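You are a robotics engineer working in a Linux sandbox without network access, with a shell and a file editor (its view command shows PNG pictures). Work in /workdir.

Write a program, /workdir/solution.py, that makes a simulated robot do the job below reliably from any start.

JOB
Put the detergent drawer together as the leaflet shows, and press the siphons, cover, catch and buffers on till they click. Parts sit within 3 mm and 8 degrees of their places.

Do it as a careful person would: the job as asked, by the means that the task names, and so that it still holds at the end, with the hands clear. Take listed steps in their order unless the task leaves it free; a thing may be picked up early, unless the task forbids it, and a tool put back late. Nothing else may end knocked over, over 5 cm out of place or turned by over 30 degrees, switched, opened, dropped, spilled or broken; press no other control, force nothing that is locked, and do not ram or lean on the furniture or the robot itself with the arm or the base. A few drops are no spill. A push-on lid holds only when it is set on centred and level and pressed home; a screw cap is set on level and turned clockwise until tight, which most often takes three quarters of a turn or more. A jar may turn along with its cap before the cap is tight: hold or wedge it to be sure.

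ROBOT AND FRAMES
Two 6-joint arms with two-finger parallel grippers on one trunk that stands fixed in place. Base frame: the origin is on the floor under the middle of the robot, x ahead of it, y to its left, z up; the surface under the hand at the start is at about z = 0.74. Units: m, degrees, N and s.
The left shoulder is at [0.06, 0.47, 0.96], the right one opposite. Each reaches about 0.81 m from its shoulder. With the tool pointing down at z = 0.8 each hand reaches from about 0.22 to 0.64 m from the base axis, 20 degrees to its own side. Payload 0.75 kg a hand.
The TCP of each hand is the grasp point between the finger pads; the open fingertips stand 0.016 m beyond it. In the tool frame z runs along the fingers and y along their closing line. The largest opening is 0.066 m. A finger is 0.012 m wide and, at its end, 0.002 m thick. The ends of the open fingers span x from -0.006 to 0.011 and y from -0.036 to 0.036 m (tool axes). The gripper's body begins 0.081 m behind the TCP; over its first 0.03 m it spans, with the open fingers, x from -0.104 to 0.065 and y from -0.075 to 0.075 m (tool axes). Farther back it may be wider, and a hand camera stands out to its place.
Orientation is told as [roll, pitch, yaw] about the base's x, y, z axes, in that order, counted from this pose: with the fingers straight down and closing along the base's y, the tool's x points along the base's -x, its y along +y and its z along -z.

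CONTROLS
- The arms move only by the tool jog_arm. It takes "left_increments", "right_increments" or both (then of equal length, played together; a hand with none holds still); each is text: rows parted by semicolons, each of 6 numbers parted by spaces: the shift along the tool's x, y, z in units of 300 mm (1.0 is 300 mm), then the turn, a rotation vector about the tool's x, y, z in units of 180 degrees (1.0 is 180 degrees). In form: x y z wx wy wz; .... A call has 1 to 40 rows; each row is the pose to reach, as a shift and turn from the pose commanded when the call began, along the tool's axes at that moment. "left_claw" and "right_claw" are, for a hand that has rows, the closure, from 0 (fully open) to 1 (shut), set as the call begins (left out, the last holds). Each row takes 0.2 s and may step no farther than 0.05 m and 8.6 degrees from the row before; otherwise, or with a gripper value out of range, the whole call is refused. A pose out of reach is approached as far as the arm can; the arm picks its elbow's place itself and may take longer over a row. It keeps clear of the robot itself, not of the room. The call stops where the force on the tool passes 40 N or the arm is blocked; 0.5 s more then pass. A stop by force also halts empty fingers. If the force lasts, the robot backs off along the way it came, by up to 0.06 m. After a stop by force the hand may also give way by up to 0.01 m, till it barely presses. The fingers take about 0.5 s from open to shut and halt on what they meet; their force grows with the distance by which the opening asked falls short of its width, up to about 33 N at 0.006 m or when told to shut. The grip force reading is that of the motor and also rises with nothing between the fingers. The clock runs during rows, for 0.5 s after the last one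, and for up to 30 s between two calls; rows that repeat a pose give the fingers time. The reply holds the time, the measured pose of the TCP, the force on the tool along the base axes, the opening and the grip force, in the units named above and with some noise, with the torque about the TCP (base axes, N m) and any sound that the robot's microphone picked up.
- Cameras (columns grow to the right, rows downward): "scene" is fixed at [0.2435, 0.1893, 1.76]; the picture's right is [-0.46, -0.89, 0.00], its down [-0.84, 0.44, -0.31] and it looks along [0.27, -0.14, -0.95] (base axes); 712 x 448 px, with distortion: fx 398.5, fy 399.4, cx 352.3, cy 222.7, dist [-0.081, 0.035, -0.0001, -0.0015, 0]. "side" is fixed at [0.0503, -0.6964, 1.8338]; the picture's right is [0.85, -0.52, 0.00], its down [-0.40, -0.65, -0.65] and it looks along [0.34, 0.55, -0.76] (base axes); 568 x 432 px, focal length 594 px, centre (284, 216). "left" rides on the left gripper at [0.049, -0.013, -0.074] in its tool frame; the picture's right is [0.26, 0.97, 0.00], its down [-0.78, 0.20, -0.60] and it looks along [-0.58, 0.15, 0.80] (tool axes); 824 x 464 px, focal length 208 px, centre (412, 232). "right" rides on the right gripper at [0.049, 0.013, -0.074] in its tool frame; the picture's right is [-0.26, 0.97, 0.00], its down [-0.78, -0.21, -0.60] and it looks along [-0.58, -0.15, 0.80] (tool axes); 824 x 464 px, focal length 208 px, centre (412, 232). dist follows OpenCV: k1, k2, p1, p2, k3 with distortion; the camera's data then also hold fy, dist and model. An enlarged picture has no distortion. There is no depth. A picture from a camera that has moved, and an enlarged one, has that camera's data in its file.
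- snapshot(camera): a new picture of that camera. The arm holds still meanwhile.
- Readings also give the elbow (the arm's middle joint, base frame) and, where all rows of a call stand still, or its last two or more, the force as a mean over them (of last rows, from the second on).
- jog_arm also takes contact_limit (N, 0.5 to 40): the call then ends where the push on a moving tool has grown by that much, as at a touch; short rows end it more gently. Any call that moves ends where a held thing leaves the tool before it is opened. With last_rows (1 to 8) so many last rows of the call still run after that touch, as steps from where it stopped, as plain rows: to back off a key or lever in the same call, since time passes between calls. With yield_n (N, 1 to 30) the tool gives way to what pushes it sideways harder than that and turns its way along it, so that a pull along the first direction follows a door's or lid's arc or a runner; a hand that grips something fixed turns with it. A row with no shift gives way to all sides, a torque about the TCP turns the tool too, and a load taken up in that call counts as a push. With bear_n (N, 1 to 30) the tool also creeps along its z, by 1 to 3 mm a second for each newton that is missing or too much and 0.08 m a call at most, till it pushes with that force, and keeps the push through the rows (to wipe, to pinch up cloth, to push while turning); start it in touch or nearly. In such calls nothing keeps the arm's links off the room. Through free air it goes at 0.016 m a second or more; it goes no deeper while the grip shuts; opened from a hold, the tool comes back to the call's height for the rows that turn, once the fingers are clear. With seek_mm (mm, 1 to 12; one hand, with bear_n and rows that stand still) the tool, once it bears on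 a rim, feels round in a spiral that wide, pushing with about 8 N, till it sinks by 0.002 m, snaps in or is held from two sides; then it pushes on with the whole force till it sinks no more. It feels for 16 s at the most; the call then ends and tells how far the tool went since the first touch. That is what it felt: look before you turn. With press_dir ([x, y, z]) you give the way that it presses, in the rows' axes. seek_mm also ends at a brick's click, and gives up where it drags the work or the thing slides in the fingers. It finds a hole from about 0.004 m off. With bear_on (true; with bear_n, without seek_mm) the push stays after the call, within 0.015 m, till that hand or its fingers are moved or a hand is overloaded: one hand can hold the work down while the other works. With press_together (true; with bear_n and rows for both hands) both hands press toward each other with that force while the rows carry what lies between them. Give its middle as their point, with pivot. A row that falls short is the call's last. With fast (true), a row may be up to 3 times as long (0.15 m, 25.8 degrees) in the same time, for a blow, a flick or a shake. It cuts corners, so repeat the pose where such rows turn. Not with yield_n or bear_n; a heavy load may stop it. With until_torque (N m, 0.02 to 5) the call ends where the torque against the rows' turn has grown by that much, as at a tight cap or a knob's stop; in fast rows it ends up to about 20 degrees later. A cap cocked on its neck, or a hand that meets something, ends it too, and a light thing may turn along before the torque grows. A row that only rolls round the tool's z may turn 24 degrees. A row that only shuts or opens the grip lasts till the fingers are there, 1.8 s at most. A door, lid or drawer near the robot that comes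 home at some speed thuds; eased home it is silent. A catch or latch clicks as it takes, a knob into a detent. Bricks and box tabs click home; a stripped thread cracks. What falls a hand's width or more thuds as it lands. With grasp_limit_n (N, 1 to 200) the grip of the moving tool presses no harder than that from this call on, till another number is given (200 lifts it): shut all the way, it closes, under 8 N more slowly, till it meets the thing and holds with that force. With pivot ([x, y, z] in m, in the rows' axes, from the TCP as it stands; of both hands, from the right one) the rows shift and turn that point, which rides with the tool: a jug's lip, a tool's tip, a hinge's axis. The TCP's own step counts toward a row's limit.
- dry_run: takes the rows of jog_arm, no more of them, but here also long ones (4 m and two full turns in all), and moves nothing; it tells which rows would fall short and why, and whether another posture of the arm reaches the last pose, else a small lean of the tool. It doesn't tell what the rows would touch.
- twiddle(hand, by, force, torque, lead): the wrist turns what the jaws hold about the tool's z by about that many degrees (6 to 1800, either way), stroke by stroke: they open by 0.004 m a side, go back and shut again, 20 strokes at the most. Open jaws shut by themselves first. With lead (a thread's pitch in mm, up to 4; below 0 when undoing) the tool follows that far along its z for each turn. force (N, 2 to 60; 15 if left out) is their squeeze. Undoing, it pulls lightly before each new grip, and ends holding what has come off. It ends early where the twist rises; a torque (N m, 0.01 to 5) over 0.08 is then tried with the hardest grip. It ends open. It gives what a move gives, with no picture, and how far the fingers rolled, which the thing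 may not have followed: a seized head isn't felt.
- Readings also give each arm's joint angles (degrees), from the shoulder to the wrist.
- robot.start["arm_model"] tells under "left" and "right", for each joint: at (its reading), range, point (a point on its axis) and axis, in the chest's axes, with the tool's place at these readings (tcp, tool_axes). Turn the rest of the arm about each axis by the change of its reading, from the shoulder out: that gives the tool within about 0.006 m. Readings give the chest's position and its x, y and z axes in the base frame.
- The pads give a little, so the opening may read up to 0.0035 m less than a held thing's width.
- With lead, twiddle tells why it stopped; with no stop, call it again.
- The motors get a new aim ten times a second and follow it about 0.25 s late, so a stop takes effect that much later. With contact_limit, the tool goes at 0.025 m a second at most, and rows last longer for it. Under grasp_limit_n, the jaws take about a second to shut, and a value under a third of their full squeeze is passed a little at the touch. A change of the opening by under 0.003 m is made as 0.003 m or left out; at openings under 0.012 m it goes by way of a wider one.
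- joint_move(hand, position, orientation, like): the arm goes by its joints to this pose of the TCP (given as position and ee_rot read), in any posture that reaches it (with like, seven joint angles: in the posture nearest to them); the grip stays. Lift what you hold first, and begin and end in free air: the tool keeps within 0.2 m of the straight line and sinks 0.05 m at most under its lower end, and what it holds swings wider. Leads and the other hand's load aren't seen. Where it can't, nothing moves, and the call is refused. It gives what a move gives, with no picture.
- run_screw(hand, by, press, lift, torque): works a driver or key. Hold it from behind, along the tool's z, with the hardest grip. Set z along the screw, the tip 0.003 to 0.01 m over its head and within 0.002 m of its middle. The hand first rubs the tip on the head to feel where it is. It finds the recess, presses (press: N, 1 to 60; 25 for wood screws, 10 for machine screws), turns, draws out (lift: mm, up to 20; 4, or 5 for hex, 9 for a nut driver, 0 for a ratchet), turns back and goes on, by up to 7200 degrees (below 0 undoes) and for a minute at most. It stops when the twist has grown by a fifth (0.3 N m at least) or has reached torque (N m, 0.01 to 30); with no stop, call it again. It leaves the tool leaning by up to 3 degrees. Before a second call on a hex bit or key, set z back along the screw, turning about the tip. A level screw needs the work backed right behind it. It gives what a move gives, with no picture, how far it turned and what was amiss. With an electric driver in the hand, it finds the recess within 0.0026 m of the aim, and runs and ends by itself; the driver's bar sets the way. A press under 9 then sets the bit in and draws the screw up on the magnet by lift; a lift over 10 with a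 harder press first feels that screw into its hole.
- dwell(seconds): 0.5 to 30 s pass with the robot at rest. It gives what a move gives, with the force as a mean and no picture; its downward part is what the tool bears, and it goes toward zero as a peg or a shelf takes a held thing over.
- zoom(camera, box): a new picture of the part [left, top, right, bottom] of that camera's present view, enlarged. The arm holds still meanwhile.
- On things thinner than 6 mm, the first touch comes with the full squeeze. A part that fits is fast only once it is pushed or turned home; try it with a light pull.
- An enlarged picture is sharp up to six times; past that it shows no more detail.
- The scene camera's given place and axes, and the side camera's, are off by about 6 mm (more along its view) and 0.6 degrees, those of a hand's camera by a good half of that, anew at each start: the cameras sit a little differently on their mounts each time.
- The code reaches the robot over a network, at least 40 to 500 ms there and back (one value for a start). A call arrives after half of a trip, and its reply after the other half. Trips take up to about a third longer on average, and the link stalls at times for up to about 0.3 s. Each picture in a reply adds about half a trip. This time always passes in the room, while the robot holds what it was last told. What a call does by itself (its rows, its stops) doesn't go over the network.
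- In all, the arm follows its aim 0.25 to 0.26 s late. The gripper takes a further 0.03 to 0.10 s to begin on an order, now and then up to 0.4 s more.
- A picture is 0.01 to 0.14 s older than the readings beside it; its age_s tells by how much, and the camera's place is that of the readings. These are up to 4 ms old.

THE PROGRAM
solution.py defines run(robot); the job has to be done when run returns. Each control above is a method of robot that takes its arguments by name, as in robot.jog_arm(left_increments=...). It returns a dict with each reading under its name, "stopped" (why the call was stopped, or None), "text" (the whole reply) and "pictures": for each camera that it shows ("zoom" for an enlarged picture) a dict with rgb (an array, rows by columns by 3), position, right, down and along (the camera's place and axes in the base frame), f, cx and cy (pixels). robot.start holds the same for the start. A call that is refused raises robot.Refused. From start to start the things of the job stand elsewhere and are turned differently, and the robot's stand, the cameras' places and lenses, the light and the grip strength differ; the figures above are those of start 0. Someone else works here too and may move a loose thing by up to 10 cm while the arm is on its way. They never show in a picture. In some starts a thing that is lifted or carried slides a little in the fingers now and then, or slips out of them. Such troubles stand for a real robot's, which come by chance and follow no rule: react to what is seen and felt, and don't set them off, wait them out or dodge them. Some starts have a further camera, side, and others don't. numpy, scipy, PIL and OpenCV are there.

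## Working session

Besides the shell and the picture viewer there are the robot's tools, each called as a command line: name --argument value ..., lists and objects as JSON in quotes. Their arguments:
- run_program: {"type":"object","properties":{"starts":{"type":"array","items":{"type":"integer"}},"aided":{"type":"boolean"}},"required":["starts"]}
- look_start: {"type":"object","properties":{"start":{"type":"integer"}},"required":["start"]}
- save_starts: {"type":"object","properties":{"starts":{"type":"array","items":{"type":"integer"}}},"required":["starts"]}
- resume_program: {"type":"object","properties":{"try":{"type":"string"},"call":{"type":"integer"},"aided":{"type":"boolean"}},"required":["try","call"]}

Start 0 reads:
time_s: 0.0
left_position: [0.3208, 0.1472, 1.0487]
left_ee_rot: [0.6, 0.6, -0.1]
left_force: [-0.3, -0.3, -0.8]
left_ft_torque: [-0.04, -0.01, -0.01]
left_gripper_width: 0.066
left_grip_force: 0.0
left_joint angles: [51.0, 11.5, 0.0, 77.2, 0.1, 92.2, 50.8]
left_elbow: [0.134, 0.3781, 1.242]
right_position: [0.3549, -0.2193, 1.0376]
right_ee_rot: [-0.5, 0.8, 0.2]
right_force: [0.0, 0.8, -0.2]
right_ft_torque: [0.01, -0.04, 0.01]
right_gripper_width: 0.066
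right_grip_force: 0.0
right_joint angles: [40.3, 6.0, 0.0, 86.8, 0.1, 88.1, 40.0]
right_elbow: [0.1288, -0.4108, 1.252]
chest position: [-0.0, 0.0002, 0.9599]
chest axes: [[1.0, 0.0, 0.0], [0.0, 1.0, 0.0], [0.0, 0.0, 1.0]]
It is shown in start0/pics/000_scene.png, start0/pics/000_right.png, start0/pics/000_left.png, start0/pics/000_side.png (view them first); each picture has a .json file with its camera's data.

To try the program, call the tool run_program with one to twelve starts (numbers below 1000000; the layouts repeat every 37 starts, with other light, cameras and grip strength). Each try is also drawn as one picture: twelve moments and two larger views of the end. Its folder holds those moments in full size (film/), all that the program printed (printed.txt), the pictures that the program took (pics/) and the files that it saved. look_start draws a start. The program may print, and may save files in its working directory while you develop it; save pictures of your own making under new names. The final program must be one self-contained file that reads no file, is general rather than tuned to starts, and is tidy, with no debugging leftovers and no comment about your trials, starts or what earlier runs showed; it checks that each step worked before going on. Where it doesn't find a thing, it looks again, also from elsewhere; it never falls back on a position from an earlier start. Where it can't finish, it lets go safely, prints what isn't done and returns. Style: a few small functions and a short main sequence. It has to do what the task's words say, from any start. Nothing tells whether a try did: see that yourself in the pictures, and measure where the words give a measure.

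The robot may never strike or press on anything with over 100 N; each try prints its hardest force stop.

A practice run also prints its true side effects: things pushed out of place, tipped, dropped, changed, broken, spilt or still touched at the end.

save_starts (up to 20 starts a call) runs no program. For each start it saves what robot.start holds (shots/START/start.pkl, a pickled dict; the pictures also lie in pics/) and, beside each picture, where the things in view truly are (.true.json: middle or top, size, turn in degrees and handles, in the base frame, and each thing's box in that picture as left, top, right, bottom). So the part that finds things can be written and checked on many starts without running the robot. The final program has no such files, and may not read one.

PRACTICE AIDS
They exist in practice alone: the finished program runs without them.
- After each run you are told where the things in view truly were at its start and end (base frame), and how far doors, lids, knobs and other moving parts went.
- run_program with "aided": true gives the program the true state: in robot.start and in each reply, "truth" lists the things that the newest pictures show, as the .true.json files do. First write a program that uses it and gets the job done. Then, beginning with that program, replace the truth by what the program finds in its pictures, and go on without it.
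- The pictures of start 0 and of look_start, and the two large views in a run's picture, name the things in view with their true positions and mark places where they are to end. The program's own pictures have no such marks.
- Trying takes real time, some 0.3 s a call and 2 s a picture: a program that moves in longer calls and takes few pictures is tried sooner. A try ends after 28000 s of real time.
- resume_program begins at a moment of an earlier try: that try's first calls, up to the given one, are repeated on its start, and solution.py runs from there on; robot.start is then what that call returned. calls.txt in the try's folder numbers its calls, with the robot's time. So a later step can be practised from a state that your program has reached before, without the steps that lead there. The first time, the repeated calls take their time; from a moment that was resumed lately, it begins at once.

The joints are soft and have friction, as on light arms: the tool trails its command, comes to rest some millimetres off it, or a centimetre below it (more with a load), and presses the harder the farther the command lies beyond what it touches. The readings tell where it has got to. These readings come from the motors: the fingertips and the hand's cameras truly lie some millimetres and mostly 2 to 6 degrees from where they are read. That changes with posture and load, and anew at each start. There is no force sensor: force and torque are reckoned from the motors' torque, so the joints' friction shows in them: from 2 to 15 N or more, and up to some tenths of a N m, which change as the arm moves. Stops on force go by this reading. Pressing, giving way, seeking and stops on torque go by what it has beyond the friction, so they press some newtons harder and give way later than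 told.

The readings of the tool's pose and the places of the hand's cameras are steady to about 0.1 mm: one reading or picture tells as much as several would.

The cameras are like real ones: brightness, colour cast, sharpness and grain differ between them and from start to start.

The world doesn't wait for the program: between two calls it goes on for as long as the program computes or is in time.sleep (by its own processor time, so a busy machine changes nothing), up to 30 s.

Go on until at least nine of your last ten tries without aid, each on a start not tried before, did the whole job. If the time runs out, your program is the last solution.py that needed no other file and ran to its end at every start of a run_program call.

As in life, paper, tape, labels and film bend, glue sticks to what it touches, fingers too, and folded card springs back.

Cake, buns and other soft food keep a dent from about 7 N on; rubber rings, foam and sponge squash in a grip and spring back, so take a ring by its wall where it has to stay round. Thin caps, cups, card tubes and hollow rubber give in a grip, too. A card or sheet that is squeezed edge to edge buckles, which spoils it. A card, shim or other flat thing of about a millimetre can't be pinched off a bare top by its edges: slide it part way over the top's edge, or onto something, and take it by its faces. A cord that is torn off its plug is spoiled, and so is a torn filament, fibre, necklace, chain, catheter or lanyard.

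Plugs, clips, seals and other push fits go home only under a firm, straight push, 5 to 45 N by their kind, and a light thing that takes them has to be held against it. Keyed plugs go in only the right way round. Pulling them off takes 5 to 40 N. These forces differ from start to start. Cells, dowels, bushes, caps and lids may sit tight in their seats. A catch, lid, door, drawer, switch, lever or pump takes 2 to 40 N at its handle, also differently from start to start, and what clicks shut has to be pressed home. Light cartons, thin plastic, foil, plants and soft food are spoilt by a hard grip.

```bash
cd /workdir; ls -laR . | head -50; nproc; free -g; python3 -c "import cv2, scipy, numpy; print(cv2.__version__, scipy.__version__, numpy.__version__)"; for f in start0/pics/*.json; do echo $f; cat $f; echo; done
```

```text
.:
total 16
drwxr-xr-x  4 agent agent 4096 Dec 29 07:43 .
drwxr-xr-x 22 root  root  4096 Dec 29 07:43 ..
drwxr-xr-x  2 agent agent 4096 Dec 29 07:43 pics
drwxr-xr-x  3 agent agent 4096 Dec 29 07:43 start0

./pics:
total 8
drwxr-xr-x 2 agent agent 4096 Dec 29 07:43 .
drwxr-xr-x 4 agent agent 4096 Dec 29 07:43 ..

./start0:
total 12
drwxr-xr-x 3 agent agent 4096 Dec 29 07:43 .
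drwxr-xr-x 4 agent agent 4096 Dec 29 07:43 ..
drwxr-xr-x 2 agent agent 4096 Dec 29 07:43 pics

./start0/pics:
total 1748
drwxr-xr-x 2 agent agent   4096 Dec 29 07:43 .
drwxr-xr-x 3 agent agent   4096 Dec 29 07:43 ..
-rw-r--r-- 1 agent agent    197 Jan  1  1970 000_left.json
-rw-r--r-- 1 agent agent 481911 Jan  1  1970 000_left.png
-rw-r--r-- 1 agent agent    201 Jan  1  1970 000_right.json
-rw-r--r-- 1 agent agent 444739 Jan  1  1970 000_right.png
-rw-r--r-- 1 agent agent    275 Jan  1  1970 000_scene.json
-rw-r--r-- 1 agent agent 447391 Jan  1  1970 000_scene.png
-rw-r--r-- 1 agent agent    199 Jan  1  1970 000_side.json
-rw-r--r-- 1 agent agent 383610 Jan  1  1970 000_side.png
2
               total        used        free      shared  buff/cache   available
Mem:               3           0           3           0           0           3
Swap:              0           0           0
4.12.0 1.16.1 2.3.5
start0/pics/000_left.json
{"position": [0.2733, 0.1332, 1.1237], "right": [-0.2526, 0.9674, 0.0148], "down": [0.7822, 0.1951, 0.5917], "along": [0.5695, 0.1611, -0.806], "f": 208.4, "cx": 412.0, "cy": 232.0, "age_s": 0.031}
start0/pics/000_right.json
{"position": [0.3064, -0.2059, 1.1116], "right": [0.2529, 0.9674, -0.0102], "down": [0.7834, -0.1986, 0.5889], "along": [0.5678, -0.1569, -0.8081], "f": 208.4, "cx": 412.0, "cy": 232.0, "age_s": 0.051}
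start0/pics/000_scene.json
{"position": [0.2435, 0.1893, 1.76], "right": [-0.4611, -0.8873, 0.0], "down": [-0.8444, 0.4388, -0.3074], "along": [0.2727, -0.1417, -0.9516], "f": 398.5, "cx": 352.3, "cy": 222.7, "fy": 399.4, "dist": [-0.081, 0.035, -0.0001, -0.0015, 0], "model": "radial", "age_s": 0.039}
start0/pics/000_side.json
{"position": [0.0503, -0.6964, 1.8338], "right": [0.8532, -0.5216, 0.0], "down": [-0.3986, -0.6519, -0.6451], "along": [0.3365, 0.5503, -0.7641], "f": 593.5, "cx": 284.0, "cy": 216.0, "age_s": 0.055}
```

View /workdir/start0/pics/000_scene.png

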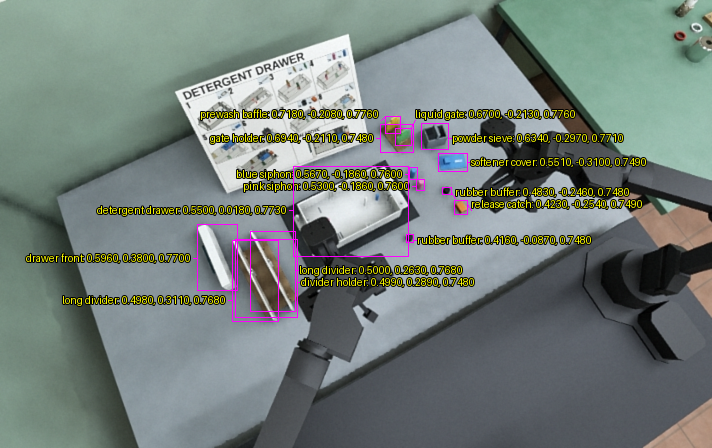

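View /workdir/start0/pics/000_right.png

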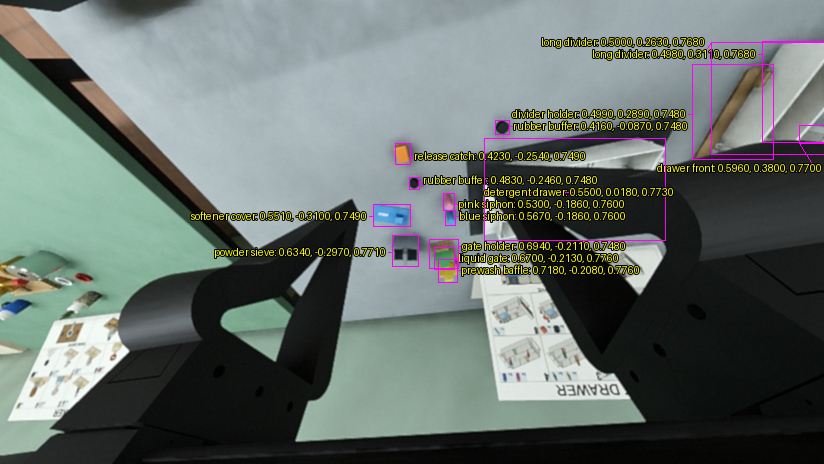

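View /workdir/start0/pics/000_left.png

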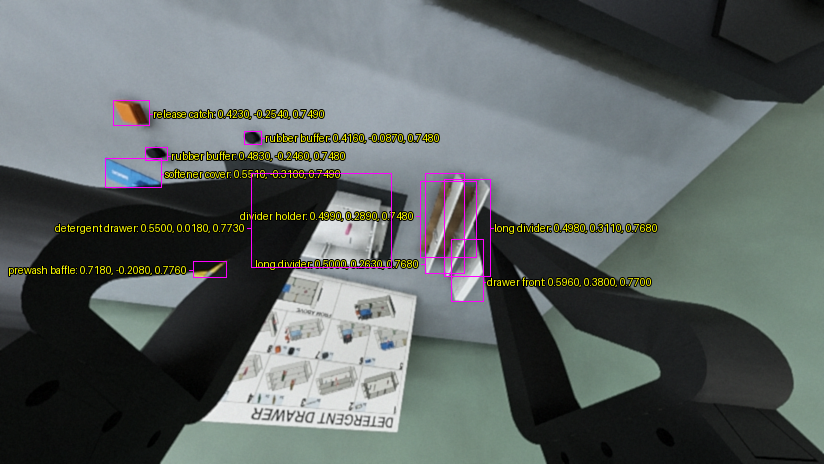

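View /workdir/start0/pics/000_side.png

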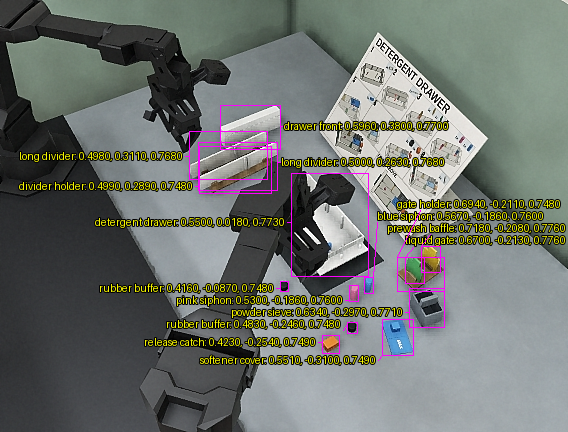

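save_starts --starts '[0,1,2,3,4,5,6,7,8,9,10,11,12,13,14,15,16,17,18,19]'

```text
shots/0: start.pkl, pics/000_scene.true.json, pics/000_right.true.json, pics/000_left.true.json, pics/000_side.true.json
shots/1: start.pkl, pics/000_scene.true.json, pics/000_right.true.json, pics/000_left.true.json, pics/000_side.true.json
shots/2: start.pkl, pics/000_scene.true.json, pics/000_right.true.json, pics/000_left.true.json, pics/000_side.true.json
shots/3: start.pkl, pics/000_scene.true.json, pics/000_right.true.json, pics/000_left.true.json, pics/000_side.true.json
shots/4: start.pkl, pics/000_scene.true.json, pics/000_right.true.json, pics/000_left.true.json, pics/000_side.true.json
shots/5: start.pkl, pics/000_scene.true.json, pics/000_right.true.json, pics/000_left.true.json, pics/000_side.true.json
shots/6: start.pkl, pics/000_scene.true.json, pics/000_right.true.json, pics/000_left.true.json, pics/000_side.true.json
shots/7: start.pkl, pics/000_scene.true.json, pics/000_right.true.json, pics/000_left.true.json, pics/000_side.true.json
shots/8: start.pkl, pics/000_scene.true.json, pics/000_right.true.json, pics/000_left.true.json, pics/000_side.true.json
shots/9: start.pkl, pics/000_scene.true.json, pics/000_right.true.json, pics/000_left.true.json, pics/000_side.true.json
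shots/10: start.pkl, pics/000_scene.true.json, pics/000_right.true.json, pics/000_left.true.json, pics/000_side.true.json
shots/11: start.pkl, pics/000_scene.true.json, pics/000_right.true.json, pics/000_left.true.json, pics/000_side.true.json
shots/12: start.pkl, pics/000_scene.true.json, pics/000_right.true.json, pics/000_left.true.json, pics/000_side.true.json
shots/13: start.pkl, pics/000_scene.true.json, pics/000_right.true.json, pics/000_left.true.json, pics/000_side.true.json
shots/14: start.pkl, pics/000_scene.true.json, pics/000_right.true.json, pics/000_left.true.json, pics/000_side.true.json
shots/15: start.pkl, pics/000_scene.true.json, pics/000_right.true.json, pics/000_left.true.json, pics/000_side.true.json
shots/16: start.pkl, pics/000_scene.true.json, pics/000_right.true.json, pics/000_left.true.json, pics/000_side.true.json
shots/17: start.pkl, pics/000_scene.true.json, pics/000_right.true.json, pics/000_left.true.json, pics/000_side.true.json
shots/18: start.pkl, pics/000_scene.true.json, pics/000_right.true.json, pics/000_left.true.json, pics/000_side.true.json
shots/19: start.pkl, pics/000_scene.true.json, pics/000_right.true.json, pics/000_left.true.json, pics/000_side.true.json
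```

```bash
cd /workdir; ls -R shots | head -40; cat shots/0/pics/*scene*.true.json
```

```text
shots:
0
1
10
11
12
13
14
15
16
17
18
19
2
3
4
5
6
7
8
9

shots/0:
pics
start.pkl

shots/0/pics:
000_left.json
000_left.png
000_left.true.json
000_right.json
000_right.png
000_right.true.json
000_scene.json
000_scene.png
000_scene.true.json
000_side.json
000_side.png
000_side.true.json

{"time_s": 0.0, "things": [{"name": "long divider", "centre": [0.498, 0.311, 0.768], "size": [0.223, 0.009, 0.046], "yaw": 2.0, "tilt": 0, "foot_top_z": [0.745, 0.791], "box": [232, 240, 278, 321]}, {"name": "long divider", "centre": [0.5, 0.263, 0.768], "size": [0.223, 0.009, 0.046], "yaw": 2.0, "tilt": 0, "foot_top_z": [0.745, 0.791], "box": [250, 231, 295, 311]}, {"name": "liquid gate", "centre": [0.67, -0.213, 0.776], "size": [0.044, 0.004, 0.062], "yaw": -85.0, "tilt": 0, "foot_top_z": [0.745, 0.807], "box": [395, 128, 411, 145]}, {"name": "prewash baffle", "centre": [0.718, -0.208, 0.776], "size": [0.044, 0.004, 0.062], "yaw": -85.0, "tilt": 0, "foot_top_z": [0.745, 0.807], "box": [385, 116, 400, 133]}, {"name": "powder sieve", "centre": [0.634, -0.297, 0.771], "size": [0.058, 0.043, 0.062], "yaw": -103.0, "tilt": 0, "foot_top_z": [0.74, 0.802], "box": [421, 123, 448, 149]}, {"name": "drawer front", "centre": [0.596, 0.38, 0.77], "size": [0.032, 0.168, 0.06], "yaw": -91.0, "tilt": 0, "foot_top_z": [0.74, 0.8], "box": [197, 224, 237, 290]}, {"name": "blue siphon", "centre": [0.567, -0.186, 0.76], "size": [0.016, 0.016, 0.04], "yaw": -105.0, "tilt": 0, "foot_top_z": [0.74, 0.78], "box": [409, 167, 417, 179]}, {"name": "pink siphon", "centre": [0.53, -0.186, 0.76], "size": [0.016, 0.016, 0.04], "yaw": -81.0, "tilt": 0, "foot_top_z": [0.74, 0.78], "box": [416, 179, 424, 190]}, {"name": "softener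 cover", "centre": [0.551, -0.31, 0.749], "size": [0.076, 0.044, 0.018], "yaw": -112.0, "tilt": 0, "foot_top_z": [0.74, 0.758], "box": [438, 153, 467, 171]}, {"name": "rubber buffer", "centre": [0.416, -0.087, 0.748], "size": [0.018, 0.018, 0.016], "yaw": -101.0, "tilt": 0, "foot_top_z": [0.74, 0.756], "box": [406, 234, 413, 242]}, {"name": "rubber buffer", "centre": [0.483, -0.246, 0.748], "size": [0.018, 0.018, 0.016], "yaw": -79.0, "tilt": 0, "foot_top_z": [0.74, 0.756], "box": [442, 187, 451, 194]}, {"name": "release catch", "centre": [0.423, -0.254, 0.749], "size": [0.02, 0.028, 0.017], "yaw": -89.0, "tilt": 0, "foot_top_z": [0.74, 0.757], "box": [454, 200, 467, 214]}, {"name": "divider holder", "centre": [0.499, 0.289, 0.748], "size": [0.09, 0.18, 0.017], "yaw": -88.0, "tilt": 0, "foot_top_z": [0.74, 0.757], "box": [235, 239, 297, 317]}, {"name": "detergent drawer", "centre": [0.55, 0.018, 0.773], "size": [0.279, 0.14, 0.06], "yaw": -90.0, "tilt": 0, "foot_top_z": [0.743, 0.803], "box": [293, 166, 408, 256]}, {"name": "gate holder", "centre": [0.694, -0.211, 0.748], "size": [0.056, 0.09, 0.017], "yaw": -85.0, "tilt": 0, "foot_top_z": [0.74, 0.757], "box": [380, 124, 413, 152]}]}
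```

```bash
cd /workdir; python3 -c "
import pickle
d=pickle.load(open('shots/0/start.pkl','rb'))
for k,v in d.items():
    if k=='pictures':
        for c,p in v.items(): print(c,{a:(b.shape if hasattr(b,'shape') and a=='rgb' else b) for a,b in p.items()})
    else: print(k,repr(v))
"
cat > solution.py <<'E'
import numpy as np
from PIL import Image
def run(robot):
    def z(cam,box,name):
        r=robot.zoom(camera=cam,box=box)
        p=r['pictures']['zoom']
        print(name,p['rgb'].shape,{k:v for k,v in p.items() if k!='rgb'}, r.get('time_s'))
        Image.fromarray(p['rgb']).save(name+'.png')
    z('scene',[170,30,380,200],'leaf')
    z('scene',[175,70,290,150],'leaf1')
    z('scene',[260,35,375,115],'leaf2')
    z('scene',[195,120,310,200],'leaf3')
    z('scene',[280,90,395,170],'leaf4')
    z('side',[325,30,515,220],'sleaf')
    z('scene',[285,150,425,260],'drawer')
    z('scene',[375,110,480,250],'parts')
    z('scene',[190,220,310,325],'lparts')
E
```

```text
stopped None
text 'time_s: 0.0\nleft_position: [0.3208, 0.1472, 1.0487]\nleft_ee_rot: [0.6, 0.6, -0.1]\nleft_force: [-0.3, -0.3, -0.8]\nleft_ft_torque: [-0.04, -0.01, -0.01]\nleft_gripper_width: 0.066\nleft_grip_force: 0.0\nleft_joint angles: [51.0, 11.5, 0.0, 77.2, 0.1, 92.2, 50.8]\nleft_elbow: [0.134, 0.3781, 1.242]\nright_position: [0.3549, -0.2193, 1.0376]\nright_ee_rot: [-0.5, 0.8, 0.2]\nright_force: [0.0, 0.8, -0.2]\nright_ft_torque: [0.01, -0.04, 0.01]\nright_gripper_width: 0.066\nright_grip_force: 0.0\nright_joint angles: [40.3, 6.0, 0.0, 86.8, 0.1, 88.1, 40.0]\nright_elbow: [0.1288, -0.4108, 1.252]\nchest position: [-0.0, 0.0002, 0.9599]\nchest axes: [[1.0, 0.0, 0.0], [0.0, 1.0, 0.0], [0.0, 0.0, 1.0]]'
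time_s 0.0
left_position [0.3208, 0.1472, 1.0487]
left_ee_rot [0.6, 0.6, -0.1]
left_force [-0.3, -0.3, -0.8]
left_ft_torque [-0.04, -0.01, -0.01]
left_gripper_width 0.066
left_grip_force 0.0
left_joint angles [51.0, 11.5, 0.0, 77.2, 0.1, 92.2, 50.8]
left_elbow [0.134, 0.3781, 1.242]
right_position [0.3549, -0.2193, 1.0376]
right_ee_rot [-0.5, 0.8, 0.2]
right_force [0.0, 0.8, -0.2]
right_ft_torque [0.01, -0.04, 0.01]
right_gripper_width 0.066
right_grip_force 0.0
right_joint angles [40.3, 6.0, 0.0, 86.8, 0.1, 88.1, 40.0]
right_elbow [0.1288, -0.4108, 1.252]
chest position [-0.0, 0.0002, 0.9599]
chest axes [[1.0, 0.0, 0.0], [0.0, 1.0, 0.0], [0.0, 0.0, 1.0]]
scene {'position': array([0.2435, 0.1893, 1.76  ]), 'right': array([-0.4611, -0.8873,  0.    ]), 'down': array([-0.8444,  0.4388, -0.3074]), 'along': array([ 0.2727, -0.1417, -0.9516]), 'f': 398.5, 'cx': 352.3, 'cy': 222.7, 'fy': 399.4, 'dist': array([-0.081 ,  0.035 , -0.0001, -0.0015,  0.    ]), 'model': 'radial', 'age_s': 0.039, 'rgb': (448, 712, 3)}
right {'position': array([ 0.3064, -0.2059,  1.1116]), 'right': array([ 0.2529,  0.9674, -0.0102]), 'down': array([ 0.7834, -0.1986,  0.5889]), 'along': array([ 0.5678, -0.1569, -0.8081]), 'f': 208.4, 'cx': 412.0, 'cy': 232.0, 'age_s': 0.051, 'rgb': (464, 824, 3)}
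left {'position': array([0.2733, 0.1332, 1.1237]), 'right': array([-0.2526,  0.9674,  0.0148]), 'down': array([0.7822, 0.1951, 0.5917]), 'along': array([ 0.5695,  0.1611, -0.806 ]), 'f': 208.4, 'cx': 412.0, 'cy': 232.0, 'age_s': 0.031, 'rgb': (464, 824, 3)}
side {'position': array([ 0.0503, -0.6964,  1.8338]), 'right': array([ 0.8532, -0.5216,  0.    ]), 'down': array([-0.3986, -0.6519, -0.6451]), 'along': array([ 0.3365,  0.5503, -0.7641]), 'f': 593.5, 'cx': 284.0, 'cy': 216.0, 'age_s': 0.055, 'rgb': (432, 568, 3)}
arm_model {'left': {'at': [51.03, 11.54, 0.0, 77.22, 0.1, 92.15, 50.85], 'range': [[-175.0, 175.0], [-104.0, 70.0], [0.0, 0.0], [2.0, 178.0], [-175.0, 175.0], [-105.0, 126.0], [-175.0, 175.0]], 'point': [[0.06, 0.47, -0.048], [0.06, 0.47, 0.0], [0.06, 0.47, 0.0], [0.1344, 0.378, 0.282], [0.2602, 0.2225, 0.2863], [0.3231, 0.1448, 0.2885], [0.3219, 0.146, 0.1838]], 'axis': [[0.0, 0.0, -1.0], [0.7775, 0.6289, 0.0], [0.0, 0.0, 0.0], [0.7775, 0.6289, 0.0], [-0.6288, 0.7773, -0.0216], [0.7775, 0.6289, -0.0018], [0.0115, -0.0113, 0.9999]], 'slides': [False, False, False, False, False, False, False], 'tcp': [0.3209, 0.147, 0.0888], 'tool_axes': [[-0.9999, 0.0024, 0.0107], [0.0025, 0.9999, 0.0113], [-0.0107, 0.0113, -0.9999]]}, 'right': {'at': [40.32, 5.99, 0.0, 86.85, 0.14, 88.09, 40.04], 'range': [[-175.0, 175.0], [-104.0, 70.0], [0.0, 0.0], [2.0, 178.0], [-175.0, 175.0], [-105.0, 126.0], [-175.0, 175.0]], 'point': [[0.06, -0.47, -0.048], [0.06, -0.47, 0.0], [0.06, -0.47, 0.0], [0.129, -0.4114, 0.2922], [0.2813, -0.2822, 0.2823], [0.3575, -0.2176, 0.2773], [0.356, -0.2185, 0.1726]], 'axis': [[0.0, 0.0, 1.0], [-0.647, 0.7625, 0.0], [0.0, 0.0, 0.0], [-0.647, 0.7625, 0.0], [0.7616, 0.6462, -0.0495], [-0.6469, 0.7626, 0.0024], [-0.0139, -0.0087, -0.9999]], 'slides': [False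, False, False, False, False, False, False], 'tcp': [0.3548, -0.2193, 0.0776], 'tool_axes': [[-0.9999, -0.0039, 0.0131], [-0.004, 1.0, -0.0086], [-0.0131, -0.0087, -0.9999]]}}
```

run_program --starts '[0]' --aided true

```text
start 0: the program ran to its end; ended at 4 s after 9 calls; force stops 0; side effects: none; picture: runs/002_start0/film.png
truly, at the start (base frame, m): long divider middle [0.498, 0.311, 0.768], turned 2.0 degrees; long divider middle [0.5, 0.263, 0.768], turned 2.0 degrees; liquid gate middle [0.67, -0.213, 0.776], turned -85.0 degrees; prewash baffle middle [0.718, -0.208, 0.776], turned -85.0 degrees; powder sieve middle [0.634, -0.297, 0.771], turned -103.0 degrees; drawer front middle [0.596, 0.38, 0.77], turned -91.0 degrees; blue siphon middle [0.567, -0.186, 0.76], turned -105.0 degrees; pink siphon middle [0.53, -0.186, 0.76], turned -81.0 degrees; softener cover middle [0.551, -0.31, 0.749], turned -112.0 degrees; rubber buffer middle [0.416, -0.087, 0.748], turned -101.0 degrees; rubber buffer middle [0.483, -0.246, 0.748], turned -79.0 degrees; release catch middle [0.423, -0.254, 0.749], turned -89.0 degrees; divider holder middle [0.499, 0.289, 0.748], turned -88.0 degrees; detergent drawer middle [0.55, 0.018, 0.773], turned -90.0 degrees; gate holder middle [0.694, -0.211, 0.748], turned -85.0 degrees
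truly, at the end (base frame, m): long divider middle [0.498, 0.311, 0.768], turned 2.0 degrees; long divider middle [0.5, 0.263, 0.768], turned 2.0 degrees; liquid gate middle [0.67, -0.213, 0.776], turned -85.0 degrees; prewash baffle middle [0.718, -0.208, 0.776], turned -85.0 degrees; powder sieve middle [0.634, -0.297, 0.771], turned -103.0 degrees; drawer front middle [0.596, 0.38, 0.77], turned -91.0 degrees; blue siphon middle [0.567, -0.186, 0.76], turned -105.0 degrees; pink siphon middle [0.53, -0.186, 0.76], turned -81.0 degrees; softener cover middle [0.551, -0.31, 0.749], turned -112.0 degrees; rubber buffer middle [0.416, -0.087, 0.748], turned -101.0 degrees; rubber buffer middle [0.483, -0.246, 0.748], turned -79.0 degrees; release catch middle [0.423, -0.254, 0.749], turned -89.0 degrees; divider holder middle [0.499, 0.289, 0.748], turned -88.0 degrees; detergent drawer middle [0.55, 0.018, 0.773], turned -90.0 degrees; gate holder middle [0.694, -0.211, 0.748], turned -85.0 degrees
leaf (449, 712, 3) {'position': array([0.2435, 0.1893, 1.76  ]), 'right': array([-0.4611, -0.8873,  0.    ]), 'down': array([-0.8444,  0.4388, -0.3074]), 'along': array([ 0.2727, -0.1417, -0.9516]), 'f': 1020.9, 'cx': 559.6, 'cy': 506.9, 'age_s': 0.043} None
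leaf1 (449, 712, 3) {'position': array([0.2435, 0.1893, 1.76  ]), 'right': array([-0.4611, -0.8873,  0.    ]), 'down': array([-0.8444,  0.4388, -0.3074]), 'along': array([ 0.2727, -0.1417, -0.9516]), 'f': 2151.8, 'cx': 1014.1, 'cy': 842.1, 'age_s': 0.028} None
leaf2 (449, 712, 3) {'position': array([0.2435, 0.1893, 1.76  ]), 'right': array([-0.4611, -0.8873,  0.    ]), 'down': array([-0.8444,  0.4388, -0.3074]), 'along': array([ 0.2727, -0.1417, -0.9516]), 'f': 2160.8, 'cx': 547.5, 'cy': 1035.1, 'age_s': 0.053} None
leaf3 (449, 712, 3) {'position': array([0.2435, 0.1893, 1.76  ]), 'right': array([-0.4611, -0.8873,  0.    ]), 'down': array([-0.8444,  0.4388, -0.3074]), 'along': array([ 0.2727, -0.1417, -0.9516]), 'f': 2197.3, 'cx': 912.7, 'cy': 573.8, 'age_s': 0.045} None
leaf4 (449, 712, 3) {'position': array([0.2435, 0.1893, 1.76  ]), 'right': array([-0.4611, -0.8873,  0.    ]), 'down': array([-0.8444,  0.4388, -0.3074]), 'along': array([ 0.2727, -0.1417, -0.9516]), 'f': 2206.6, 'cx': 438.3, 'cy': 740.6, 'age_s': 0.037} None
sleaf (432, 568, 3) {'position': array([ 0.0503, -0.6964,  1.8338]), 'right': array([ 0.8532, -0.5216,  0.    ]), 'down': array([-0.3986, -0.6519, -0.6451]), 'along': array([ 0.3365,  0.5503, -0.7641]), 'f': 1349.3, 'cx': -25.2, 'cy': 422.9, 'age_s': 0.031} None
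drawer (449, 712, 3) {'position': array([0.2435, 0.1893, 1.76  ]), 'right': array([-0.4611, -0.8873,  0.    ]), 'down': array([-0.8444,  0.4388, -0.3074]), 'along': array([ 0.2727, -0.1417, -0.9516]), 'f': 1622.7, 'cx': 344.5, 'cy': 296.8, 'age_s': 0.047} None
parts (449, 712, 3) {'position': array([0.2435, 0.1893, 1.76  ]), 'right': array([-0.4611, -0.8873,  0.    ]), 'down': array([-0.8444,  0.4388, -0.3074]), 'along': array([ 0.2727, -0.1417, -0.9516]), 'f': 1263.6, 'cx': 114.2, 'cy': 361.8, 'age_s': 0.049} None
lparts (449, 712, 3) {'position': array([0.2435, 0.1893, 1.76  ]), 'right': array([-0.4611, -0.8873,  0.    ]), 'down': array([-0.8444,  0.4388, -0.3074]), 'along': array([ 0.2727, -0.1417, -0.9516]), 'f': 1680.4, 'cx': 792.7, 'cy': 11.5, 'age_s': 0.041} None
```

```bash
cd /workdir; ls -R runs | head -50; ls
```

```text
runs:
002_start0

runs/002_start0:
calls.txt
drawer.png
film
film.png
leaf.png
leaf1.png
leaf2.png
leaf3.png
leaf4.png
lparts.png
parts.png
pics
printed.txt
sleaf.png
solution.py

runs/002_start0/film:
00_0s.png
01_0s.png
02_0s.png
03_0s.png
04_0s.png
05_0s.png
06_4s.png
07_4s.png
08_4s.png
09_4s.png
10_4s.png
11_4s.png

runs/002_start0/pics:
000_left.json
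000_left.png
000_right.json
000_right.png
000_scene.json
000_scene.png
000_side.json
000_side.png
001_zoom.json
001_zoom.png
002_zoom.json
002_zoom.png
003_zoom.json
003_zoom.png
004_zoom.json
pics
runs
shots
solution.py
start0
```

View /workdir/runs/002_start0/leaf.png

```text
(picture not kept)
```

View /workdir/runs/002_start0/leaf1.png

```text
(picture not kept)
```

View /workdir/runs/002_start0/drawer.png

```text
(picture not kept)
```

View /workdir/runs/002_start0/film.png

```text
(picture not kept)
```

```bash
cd /workdir; mkdir -p v; python3 -c "
import cv2,numpy as np
for k in range(2):
    ims=[]
    for s in range(k*9,k*9+9):
        im=cv2.imread(f'shots/{s}/pics/000_scene.png'); im=cv2.resize(im,(640,403)); cv2.putText(im,str(s),(5,25),0,0.8,(0,255,255),2); ims.append(im)
    cv2.imwrite(f'v/m{k}.png',np.vstack([np.hstack(ims[i*3:i*3+3]) for i in range(3)]))
"
python3 -c "
import json,pickle,glob
for s in range(20):
    d=pickle.load(open(f'shots/{s}/start.pkl','rb'))
    th={}
    for f in glob.glob(f'shots/{s}/pics/*.true.json'):
        for t in json.load(open(f))['things']:
            th[(t['name'],tuple(t['centre']))]=t
    print(s,list(d['pictures']),d['pictures']['scene']['position'],d['pictures']['scene']['rgb'].shape,d['pictures']['scene']['f'],d['pictures']['left']['f'],d['pictures']['left']['rgb'].shape,d['left_position'],d['right_position'],d['chest position'])
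    if s<6:
      for k,t in sorted(th.items()): print('    ',t['name'],t['centre'],t['size'],t['yaw'])
"
```

```text
0 ['scene', 'right', 'left', 'side'] [0.2435 0.1893 1.76  ] (448, 712, 3) 398.5 208.4 (464, 824, 3) [0.3208, 0.1472, 1.0487] [0.3549, -0.2193, 1.0376] [-0.0, 0.0002, 0.9599]
     blue siphon [0.567, -0.186, 0.76] [0.016, 0.016, 0.04] -105.0
     detergent drawer [0.55, 0.018, 0.773] [0.279, 0.14, 0.06] -90.0
     divider holder [0.499, 0.289, 0.748] [0.09, 0.18, 0.017] -88.0
     drawer front [0.596, 0.38, 0.77] [0.032, 0.168, 0.06] -91.0
     gate holder [0.694, -0.211, 0.748] [0.056, 0.09, 0.017] -85.0
     liquid gate [0.67, -0.213, 0.776] [0.044, 0.004, 0.062] -85.0
     long divider [0.498, 0.311, 0.768] [0.223, 0.009, 0.046] 2.0
     long divider [0.5, 0.263, 0.768] [0.223, 0.009, 0.046] 2.0
     pink siphon [0.53, -0.186, 0.76] [0.016, 0.016, 0.04] -81.0
     powder sieve [0.634, -0.297, 0.771] [0.058, 0.043, 0.062] -103.0
     prewash baffle [0.718, -0.208, 0.776] [0.044, 0.004, 0.062] -85.0
     release catch [0.423, -0.254, 0.749] [0.02, 0.028, 0.017] -89.0
     rubber buffer [0.416, -0.087, 0.748] [0.018, 0.018, 0.016] -101.0
     rubber buffer [0.483, -0.246, 0.748] [0.018, 0.018, 0.016] -79.0
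     softener cover [0.551, -0.31, 0.749] [0.076, 0.044, 0.018] -112.0
1 ['scene', 'right', 'left', 'side'] [ 0.5492 -0.2995  1.8255] (448, 712, 3) 428.9 208.4 (464, 824, 3) [0.3436, 0.0791, 1.0201] [0.3483, -0.2298, 0.9875] [0.0001, 0.0, 0.96]
     blue siphon [0.526, -0.273, 0.76] [0.016, 0.016, 0.04] -96.0
     detergent drawer [0.55, -0.082, 0.773] [0.279, 0.14, 0.06] -90.0
     divider holder [0.531, 0.166, 0.748] [0.09, 0.18, 0.017] -87.0
     drawer front [0.652, 0.301, 0.77] [0.032, 0.168, 0.06] -97.0
     gate holder [0.697, -0.276, 0.748] [0.056, 0.09, 0.017] -110.0
     liquid gate [0.675, -0.268, 0.776] [0.044, 0.004, 0.062] -110.0
     long divider [0.529, 0.188, 0.768] [0.223, 0.009, 0.046] 3.0
     long divider [0.532, 0.14, 0.768] [0.223, 0.009, 0.046] 3.0
     pink siphon [0.532, -0.314, 0.76] [0.016, 0.016, 0.04] -59.0
     powder sieve [0.75, -0.383, 0.771] [0.058, 0.043, 0.062] -96.0
     prewash baffle [0.72, -0.285, 0.776] [0.044, 0.004, 0.062] -110.0
     release catch [0.478, -0.402, 0.749] [0.02, 0.028, 0.017] -88.0
     rubber buffer [0.389, -0.316, 0.748] [0.018, 0.018, 0.016] -121.0
     rubber buffer [0.399, -0.246, 0.748] [0.018, 0.018, 0.016] -63.0
     softener cover [0.571, -0.405, 0.749] [0.076, 0.044, 0.018] -76.0
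2 ['scene', 'right', 'left', 'side'] [0.3312 0.2325 1.7645] (448, 712, 3) 415.2 208.4 (464, 824, 3) [0.3373, 0.104, 1.0223] [0.3831, -0.1636, 0.9862] [0.0, -0.0001, 0.9601]
     blue siphon [0.595, -0.212, 0.76] [0.016, 0.016, 0.04] -127.0
     detergent drawer [0.55, 0.018, 0.773] [0.279, 0.14, 0.06] -90.0
     divider holder [0.555, 0.253, 0.748] [0.09, 0.18, 0.017] -89.0
     drawer front [0.467, 0.345, 0.77] [0.032, 0.168, 0.06] -97.0
     gate holder [0.677, -0.195, 0.748] [0.056, 0.09, 0.017] -89.0
     liquid gate [0.653, -0.196, 0.776] [0.044, 0.004, 0.062] -89.0
     long divider [0.555, 0.275, 0.768] [0.223, 0.009, 0.046] 1.0
     long divider [0.556, 0.227, 0.768] [0.223, 0.009, 0.046] 1.0
     pink siphon [0.525, -0.192, 0.76] [0.016, 0.016, 0.04] -112.0
     powder sieve [0.646, -0.324, 0.771] [0.058, 0.043, 0.062] -78.0
     prewash baffle [0.701, -0.194, 0.776] [0.044, 0.004, 0.062] -89.0
     release catch [0.412, -0.226, 0.749] [0.02, 0.028, 0.017] -76.0
     rubber buffer [0.414, -0.118, 0.748] [0.018, 0.018, 0.016] -58.0
     rubber buffer [0.448, -0.182, 0.748] [0.018, 0.018, 0.016] -110.0
     softener cover [0.542, -0.328, 0.749] [0.076, 0.044, 0.018] -96.0
3 ['scene', 'right', 'left', 'side'] [0.1346 0.1675 1.7712] (448, 712, 3) 560.5 208.4 (464, 824, 3) [0.333, 0.118, 1.0131] [0.3085, -0.172, 1.0718] [0.0001, 0.0001, 0.9601]
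     blue siphon [0.556, -0.182, 0.76] [0.016, 0.016, 0.04] -110.0
     detergent drawer [0.55, 0.018, 0.773] [0.279, 0.14, 0.06] -90.0
     divider holder [0.538, 0.277, 0.748] [0.09, 0.18, 0.017] -98.0
     drawer front [0.612, 0.414, 0.77] [0.032, 0.168, 0.06] -81.0
     liquid gate [0.641, -0.191, 0.776] [0.044, 0.004, 0.062] -94.0
     long divider [0.535, 0.251, 0.768] [0.223, 0.009, 0.046] -8.0
     long divider [0.541, 0.298, 0.768] [0.223, 0.009, 0.046] -8.0
     pink siphon [0.593, -0.233, 0.76] [0.016, 0.016, 0.04] -76.0
     powder sieve [0.641, -0.336, 0.771] [0.058, 0.043, 0.062] -112.0
     prewash baffle [0.689, -0.195, 0.776] [0.044, 0.004, 0.062] -94.0
     release catch [0.484, -0.319, 0.749] [0.02, 0.028, 0.017] -68.0
     rubber buffer [0.458, -0.273, 0.748] [0.018, 0.018, 0.016] -128.0
     rubber buffer [0.462, -0.192, 0.748] [0.018, 0.018, 0.016] -105.0
     softener cover [0.557, -0.312, 0.749] [0.076, 0.044, 0.018] -84.0
4 ['scene', 'right', 'left', 'side'] [0.2824 0.2543 1.8061] (448, 712, 3) 417.4 208.4 (464, 824, 3) [0.3494, 0.0355, 0.9599] [0.3422, -0.239, 0.9974] [-0.0001, 0.0, 0.9601]
     blue siphon [0.558, -0.293, 0.76] [0.016, 0.016, 0.04] -81.0
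     detergent drawer [0.55, -0.082, 0.773] [0.279, 0.14, 0.06] -90.0
     divider holder [0.512, 0.165, 0.748] [0.09, 0.18, 0.017] -78.0
     drawer front [0.466, 0.298, 0.77] [0.032, 0.168, 0.06] -68.0
     gate holder [0.703, -0.277, 0.748] [0.056, 0.09, 0.017] -57.0
     liquid gate [0.683, -0.29, 0.776] [0.044, 0.004, 0.062] -57.0
     long divider [0.507, 0.186, 0.768] [0.223, 0.009, 0.046] 12.0
     long divider [0.517, 0.139, 0.768] [0.223, 0.009, 0.046] 12.0
     pink siphon [0.445, -0.36, 0.76] [0.016, 0.016, 0.04] -113.0
     powder sieve [0.685, -0.394, 0.771] [0.058, 0.043, 0.062] -56.0
     prewash baffle [0.723, -0.264, 0.776] [0.044, 0.004, 0.062] -57.0
     release catch [0.43, -0.407, 0.749] [0.02, 0.028, 0.017] -101.0
     rubber buffer [0.386, -0.262, 0.748] [0.018, 0.018, 0.016] -120.0
     rubber buffer [0.532, -0.339, 0.748] [0.018, 0.018, 0.016] -112.0
     softener cover [0.605, -0.353, 0.749] [0.076, 0.044, 0.018] -89.0
5 ['scene', 'right', 'left', 'side'] [0.1753 0.0298 1.7433] (448, 712, 3) 560.5 208.4 (464, 824, 3) [0.3413, 0.0862, 1.0356] [0.3476, -0.2319, 1.0809] [0.0, 0.0001, 0.9599]
     blue siphon [0.595, -0.211, 0.76] [0.016, 0.016, 0.04] -70.0
     detergent drawer [0.55, 0.018, 0.773] [0.279, 0.14, 0.06] -90.0
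     divider holder [0.575, 0.261, 0.748] [0.09, 0.18, 0.017] -96.0
     drawer front [0.593, 0.406, 0.77] [0.032, 0.168, 0.06] -73.0
     liquid gate [0.648, -0.202, 0.776] [0.044, 0.004, 0.062] -92.0
     long divider [0.573, 0.234, 0.768] [0.223, 0.009, 0.046] -6.0
     long divider [0.578, 0.282, 0.768] [0.223, 0.009, 0.046] -6.0
     pink siphon [0.598, -0.173, 0.76] [0.016, 0.016, 0.04] -87.0
     powder sieve [0.64, -0.307, 0.771] [0.058, 0.043, 0.062] -98.0
     prewash baffle [0.695, -0.203, 0.776] [0.044, 0.004, 0.062] -92.0
     release catch [0.356, -0.167, 0.749] [0.02, 0.028, 0.017] -105.0
     rubber buffer [0.465, -0.266, 0.748] [0.018, 0.018, 0.016] -62.0
     rubber buffer [0.546, -0.18, 0.748] [0.018, 0.018, 0.016] -125.0
     softener cover [0.545, -0.325, 0.749] [0.076, 0.044, 0.018] -103.0
6 ['scene', 'right', 'left', 'side'] [ 0.5316 -0.1603  1.8507] (448, 712, 3) 421.0 208.4 (464, 824, 3) [0.3492, 0.0417, 0.9852] [0.3703, -0.2678, 1.0061] [-0.0001, -0.0001, 0.96]
7 ['scene', 'right', 'left', 'side'] [0.2858 0.0557 1.7779] (448, 712, 3) 504.6 208.4 (464, 824, 3) [0.2833, 0.0566, 1.0872] [0.3895, -0.233, 1.0287] [0.0001, -0.0001, 0.96]
8 ['scene', 'right', 'left', 'side'] [ 0.1091 -0.2925  1.9358] (448, 712, 3) 483.9 208.4 (464, 824, 3) [0.2741, 0.0917, 1.0811] [0.3034, -0.7398, 1.0631] [-0.0, -0.0001, 0.9599]
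9 ['scene', 'right', 'left', 'side'] [0.187  0.0735 1.7884] (448, 712, 3) 560.5 208.4 (464, 824, 3) [0.3286, 0.1292, 1.0579] [0.3782, -0.2417, 1.0663] [0.0001, 0.0001, 0.96]
10 ['scene', 'right', 'left', 'side'] [-0.0694 -0.0285  2.0888] (448, 712, 3) 560.5 208.4 (464, 824, 3) [0.3472, 0.0603, 1.0174] [0.3148, -0.2749, 1.0753] [-0.0, -0.0, 0.9599]
11 ['scene', 'right', 'left', 'side'] [0.2468 0.123  1.8275] (448, 712, 3) 483.9 208.4 (464, 824, 3) [0.2667, 0.1107, 1.0801] [0.3944, -0.249, 1.0426] [0.0002, 0.0002, 0.96]
12 ['scene', 'right', 'left', 'side'] [ 0.2655 -0.0648  1.9716] (448, 712, 3) 549.0 208.4 (464, 824, 3) [0.3823, 0.1654, 0.9611] [0.3125, -0.73, 1.0264] [-0.0001, -0.0, 0.96]
13 ['scene', 'right', 'left', 'side'] [0.2024 0.1022 1.9505] (448, 712, 3) 560.5 208.4 (464, 824, 3) [0.3922, 0.1393, 0.9606] [0.3017, -0.7415, 1.0702] [0.0, -0.0001, 0.9602]
14 ['scene', 'right', 'left', 'side'] [0.7016 0.0032 1.7934] (448, 712, 3) 500.5 208.4 (464, 824, 3) [0.2809, 0.0652, 1.0774] [0.3475, -0.2307, 1.066] [-0.0001, -0.0001, 0.96]
15 ['scene', 'right', 'left', 'side'] [0.2374 0.1666 1.7493] (448, 712, 3) 492.9 208.4 (464, 824, 3) [0.3438, 0.0791, 1.0162] [0.315, -0.1603, 1.0399] [0.0, 0.0001, 0.96]
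16 ['scene', 'right', 'left', 'side'] [0.2822 0.1084 1.8457] (448, 712, 3) 477.9 208.4 (464, 824, 3) [0.3923, 0.141, 0.9611] [0.3647, -0.201, 1.0068] [0.0001, 0.0001, 0.96]
17 ['scene', 'right', 'left', 'side'] [0.2839 0.0987 1.863 ] (448, 712, 3) 472.8 208.4 (464, 824, 3) [0.3271, 0.1321, 0.9968] [0.3246, -0.1392, 1.0523] [-0.0002, 0.0001, 0.96]
18 ['scene', 'right', 'left', 'side'] [0.1782 0.1654 1.7887] (448, 712, 3) 531.5 208.4 (464, 824, 3) [0.3388, 0.0989, 1.0035] [0.3552, -0.2184, 1.0403] [0.0, -0.0001, 0.9601]
19 ['scene', 'right', 'left', 'side'] [ 0.296  -0.0287  1.8254] (448, 712, 3) 479.1 208.4 (464, 824, 3) [0.3348, 0.1107, 1.0076] [0.3171, -0.1553, 1.0628] [-0.0, 0.0, 0.96]
```

View /workdir/v/m0.png

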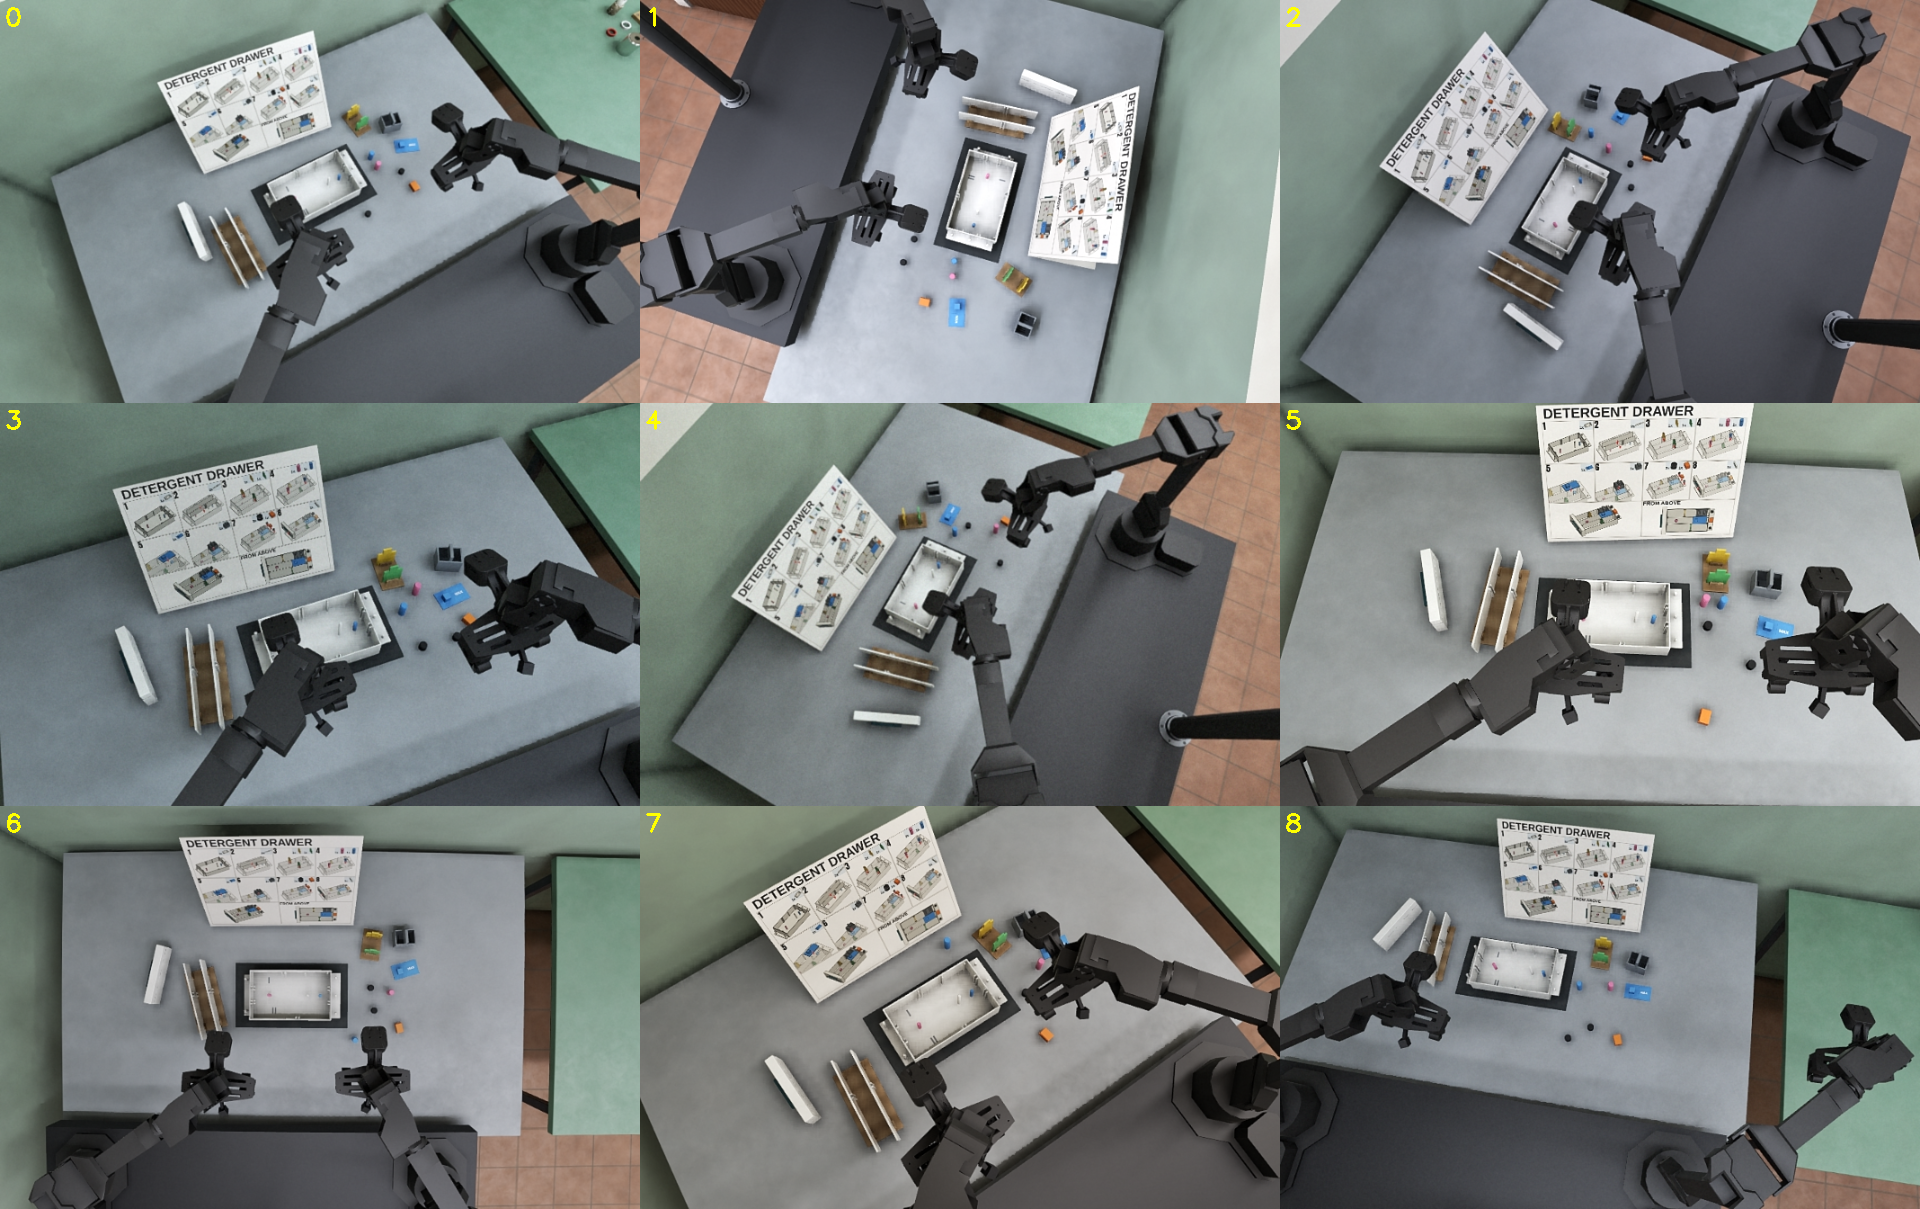

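save_starts --starts '[37,38,74]'

```text
shots/37: start.pkl, pics/000_scene.true.json, pics/000_right.true.json, pics/000_left.true.json, pics/000_side.true.json
shots/38: start.pkl, pics/000_scene.true.json, pics/000_right.true.json, pics/000_left.true.json, pics/000_side.true.json
shots/74: start.pkl, pics/000_scene.true.json, pics/000_right.true.json, pics/000_left.true.json, pics/000_side.true.json
```

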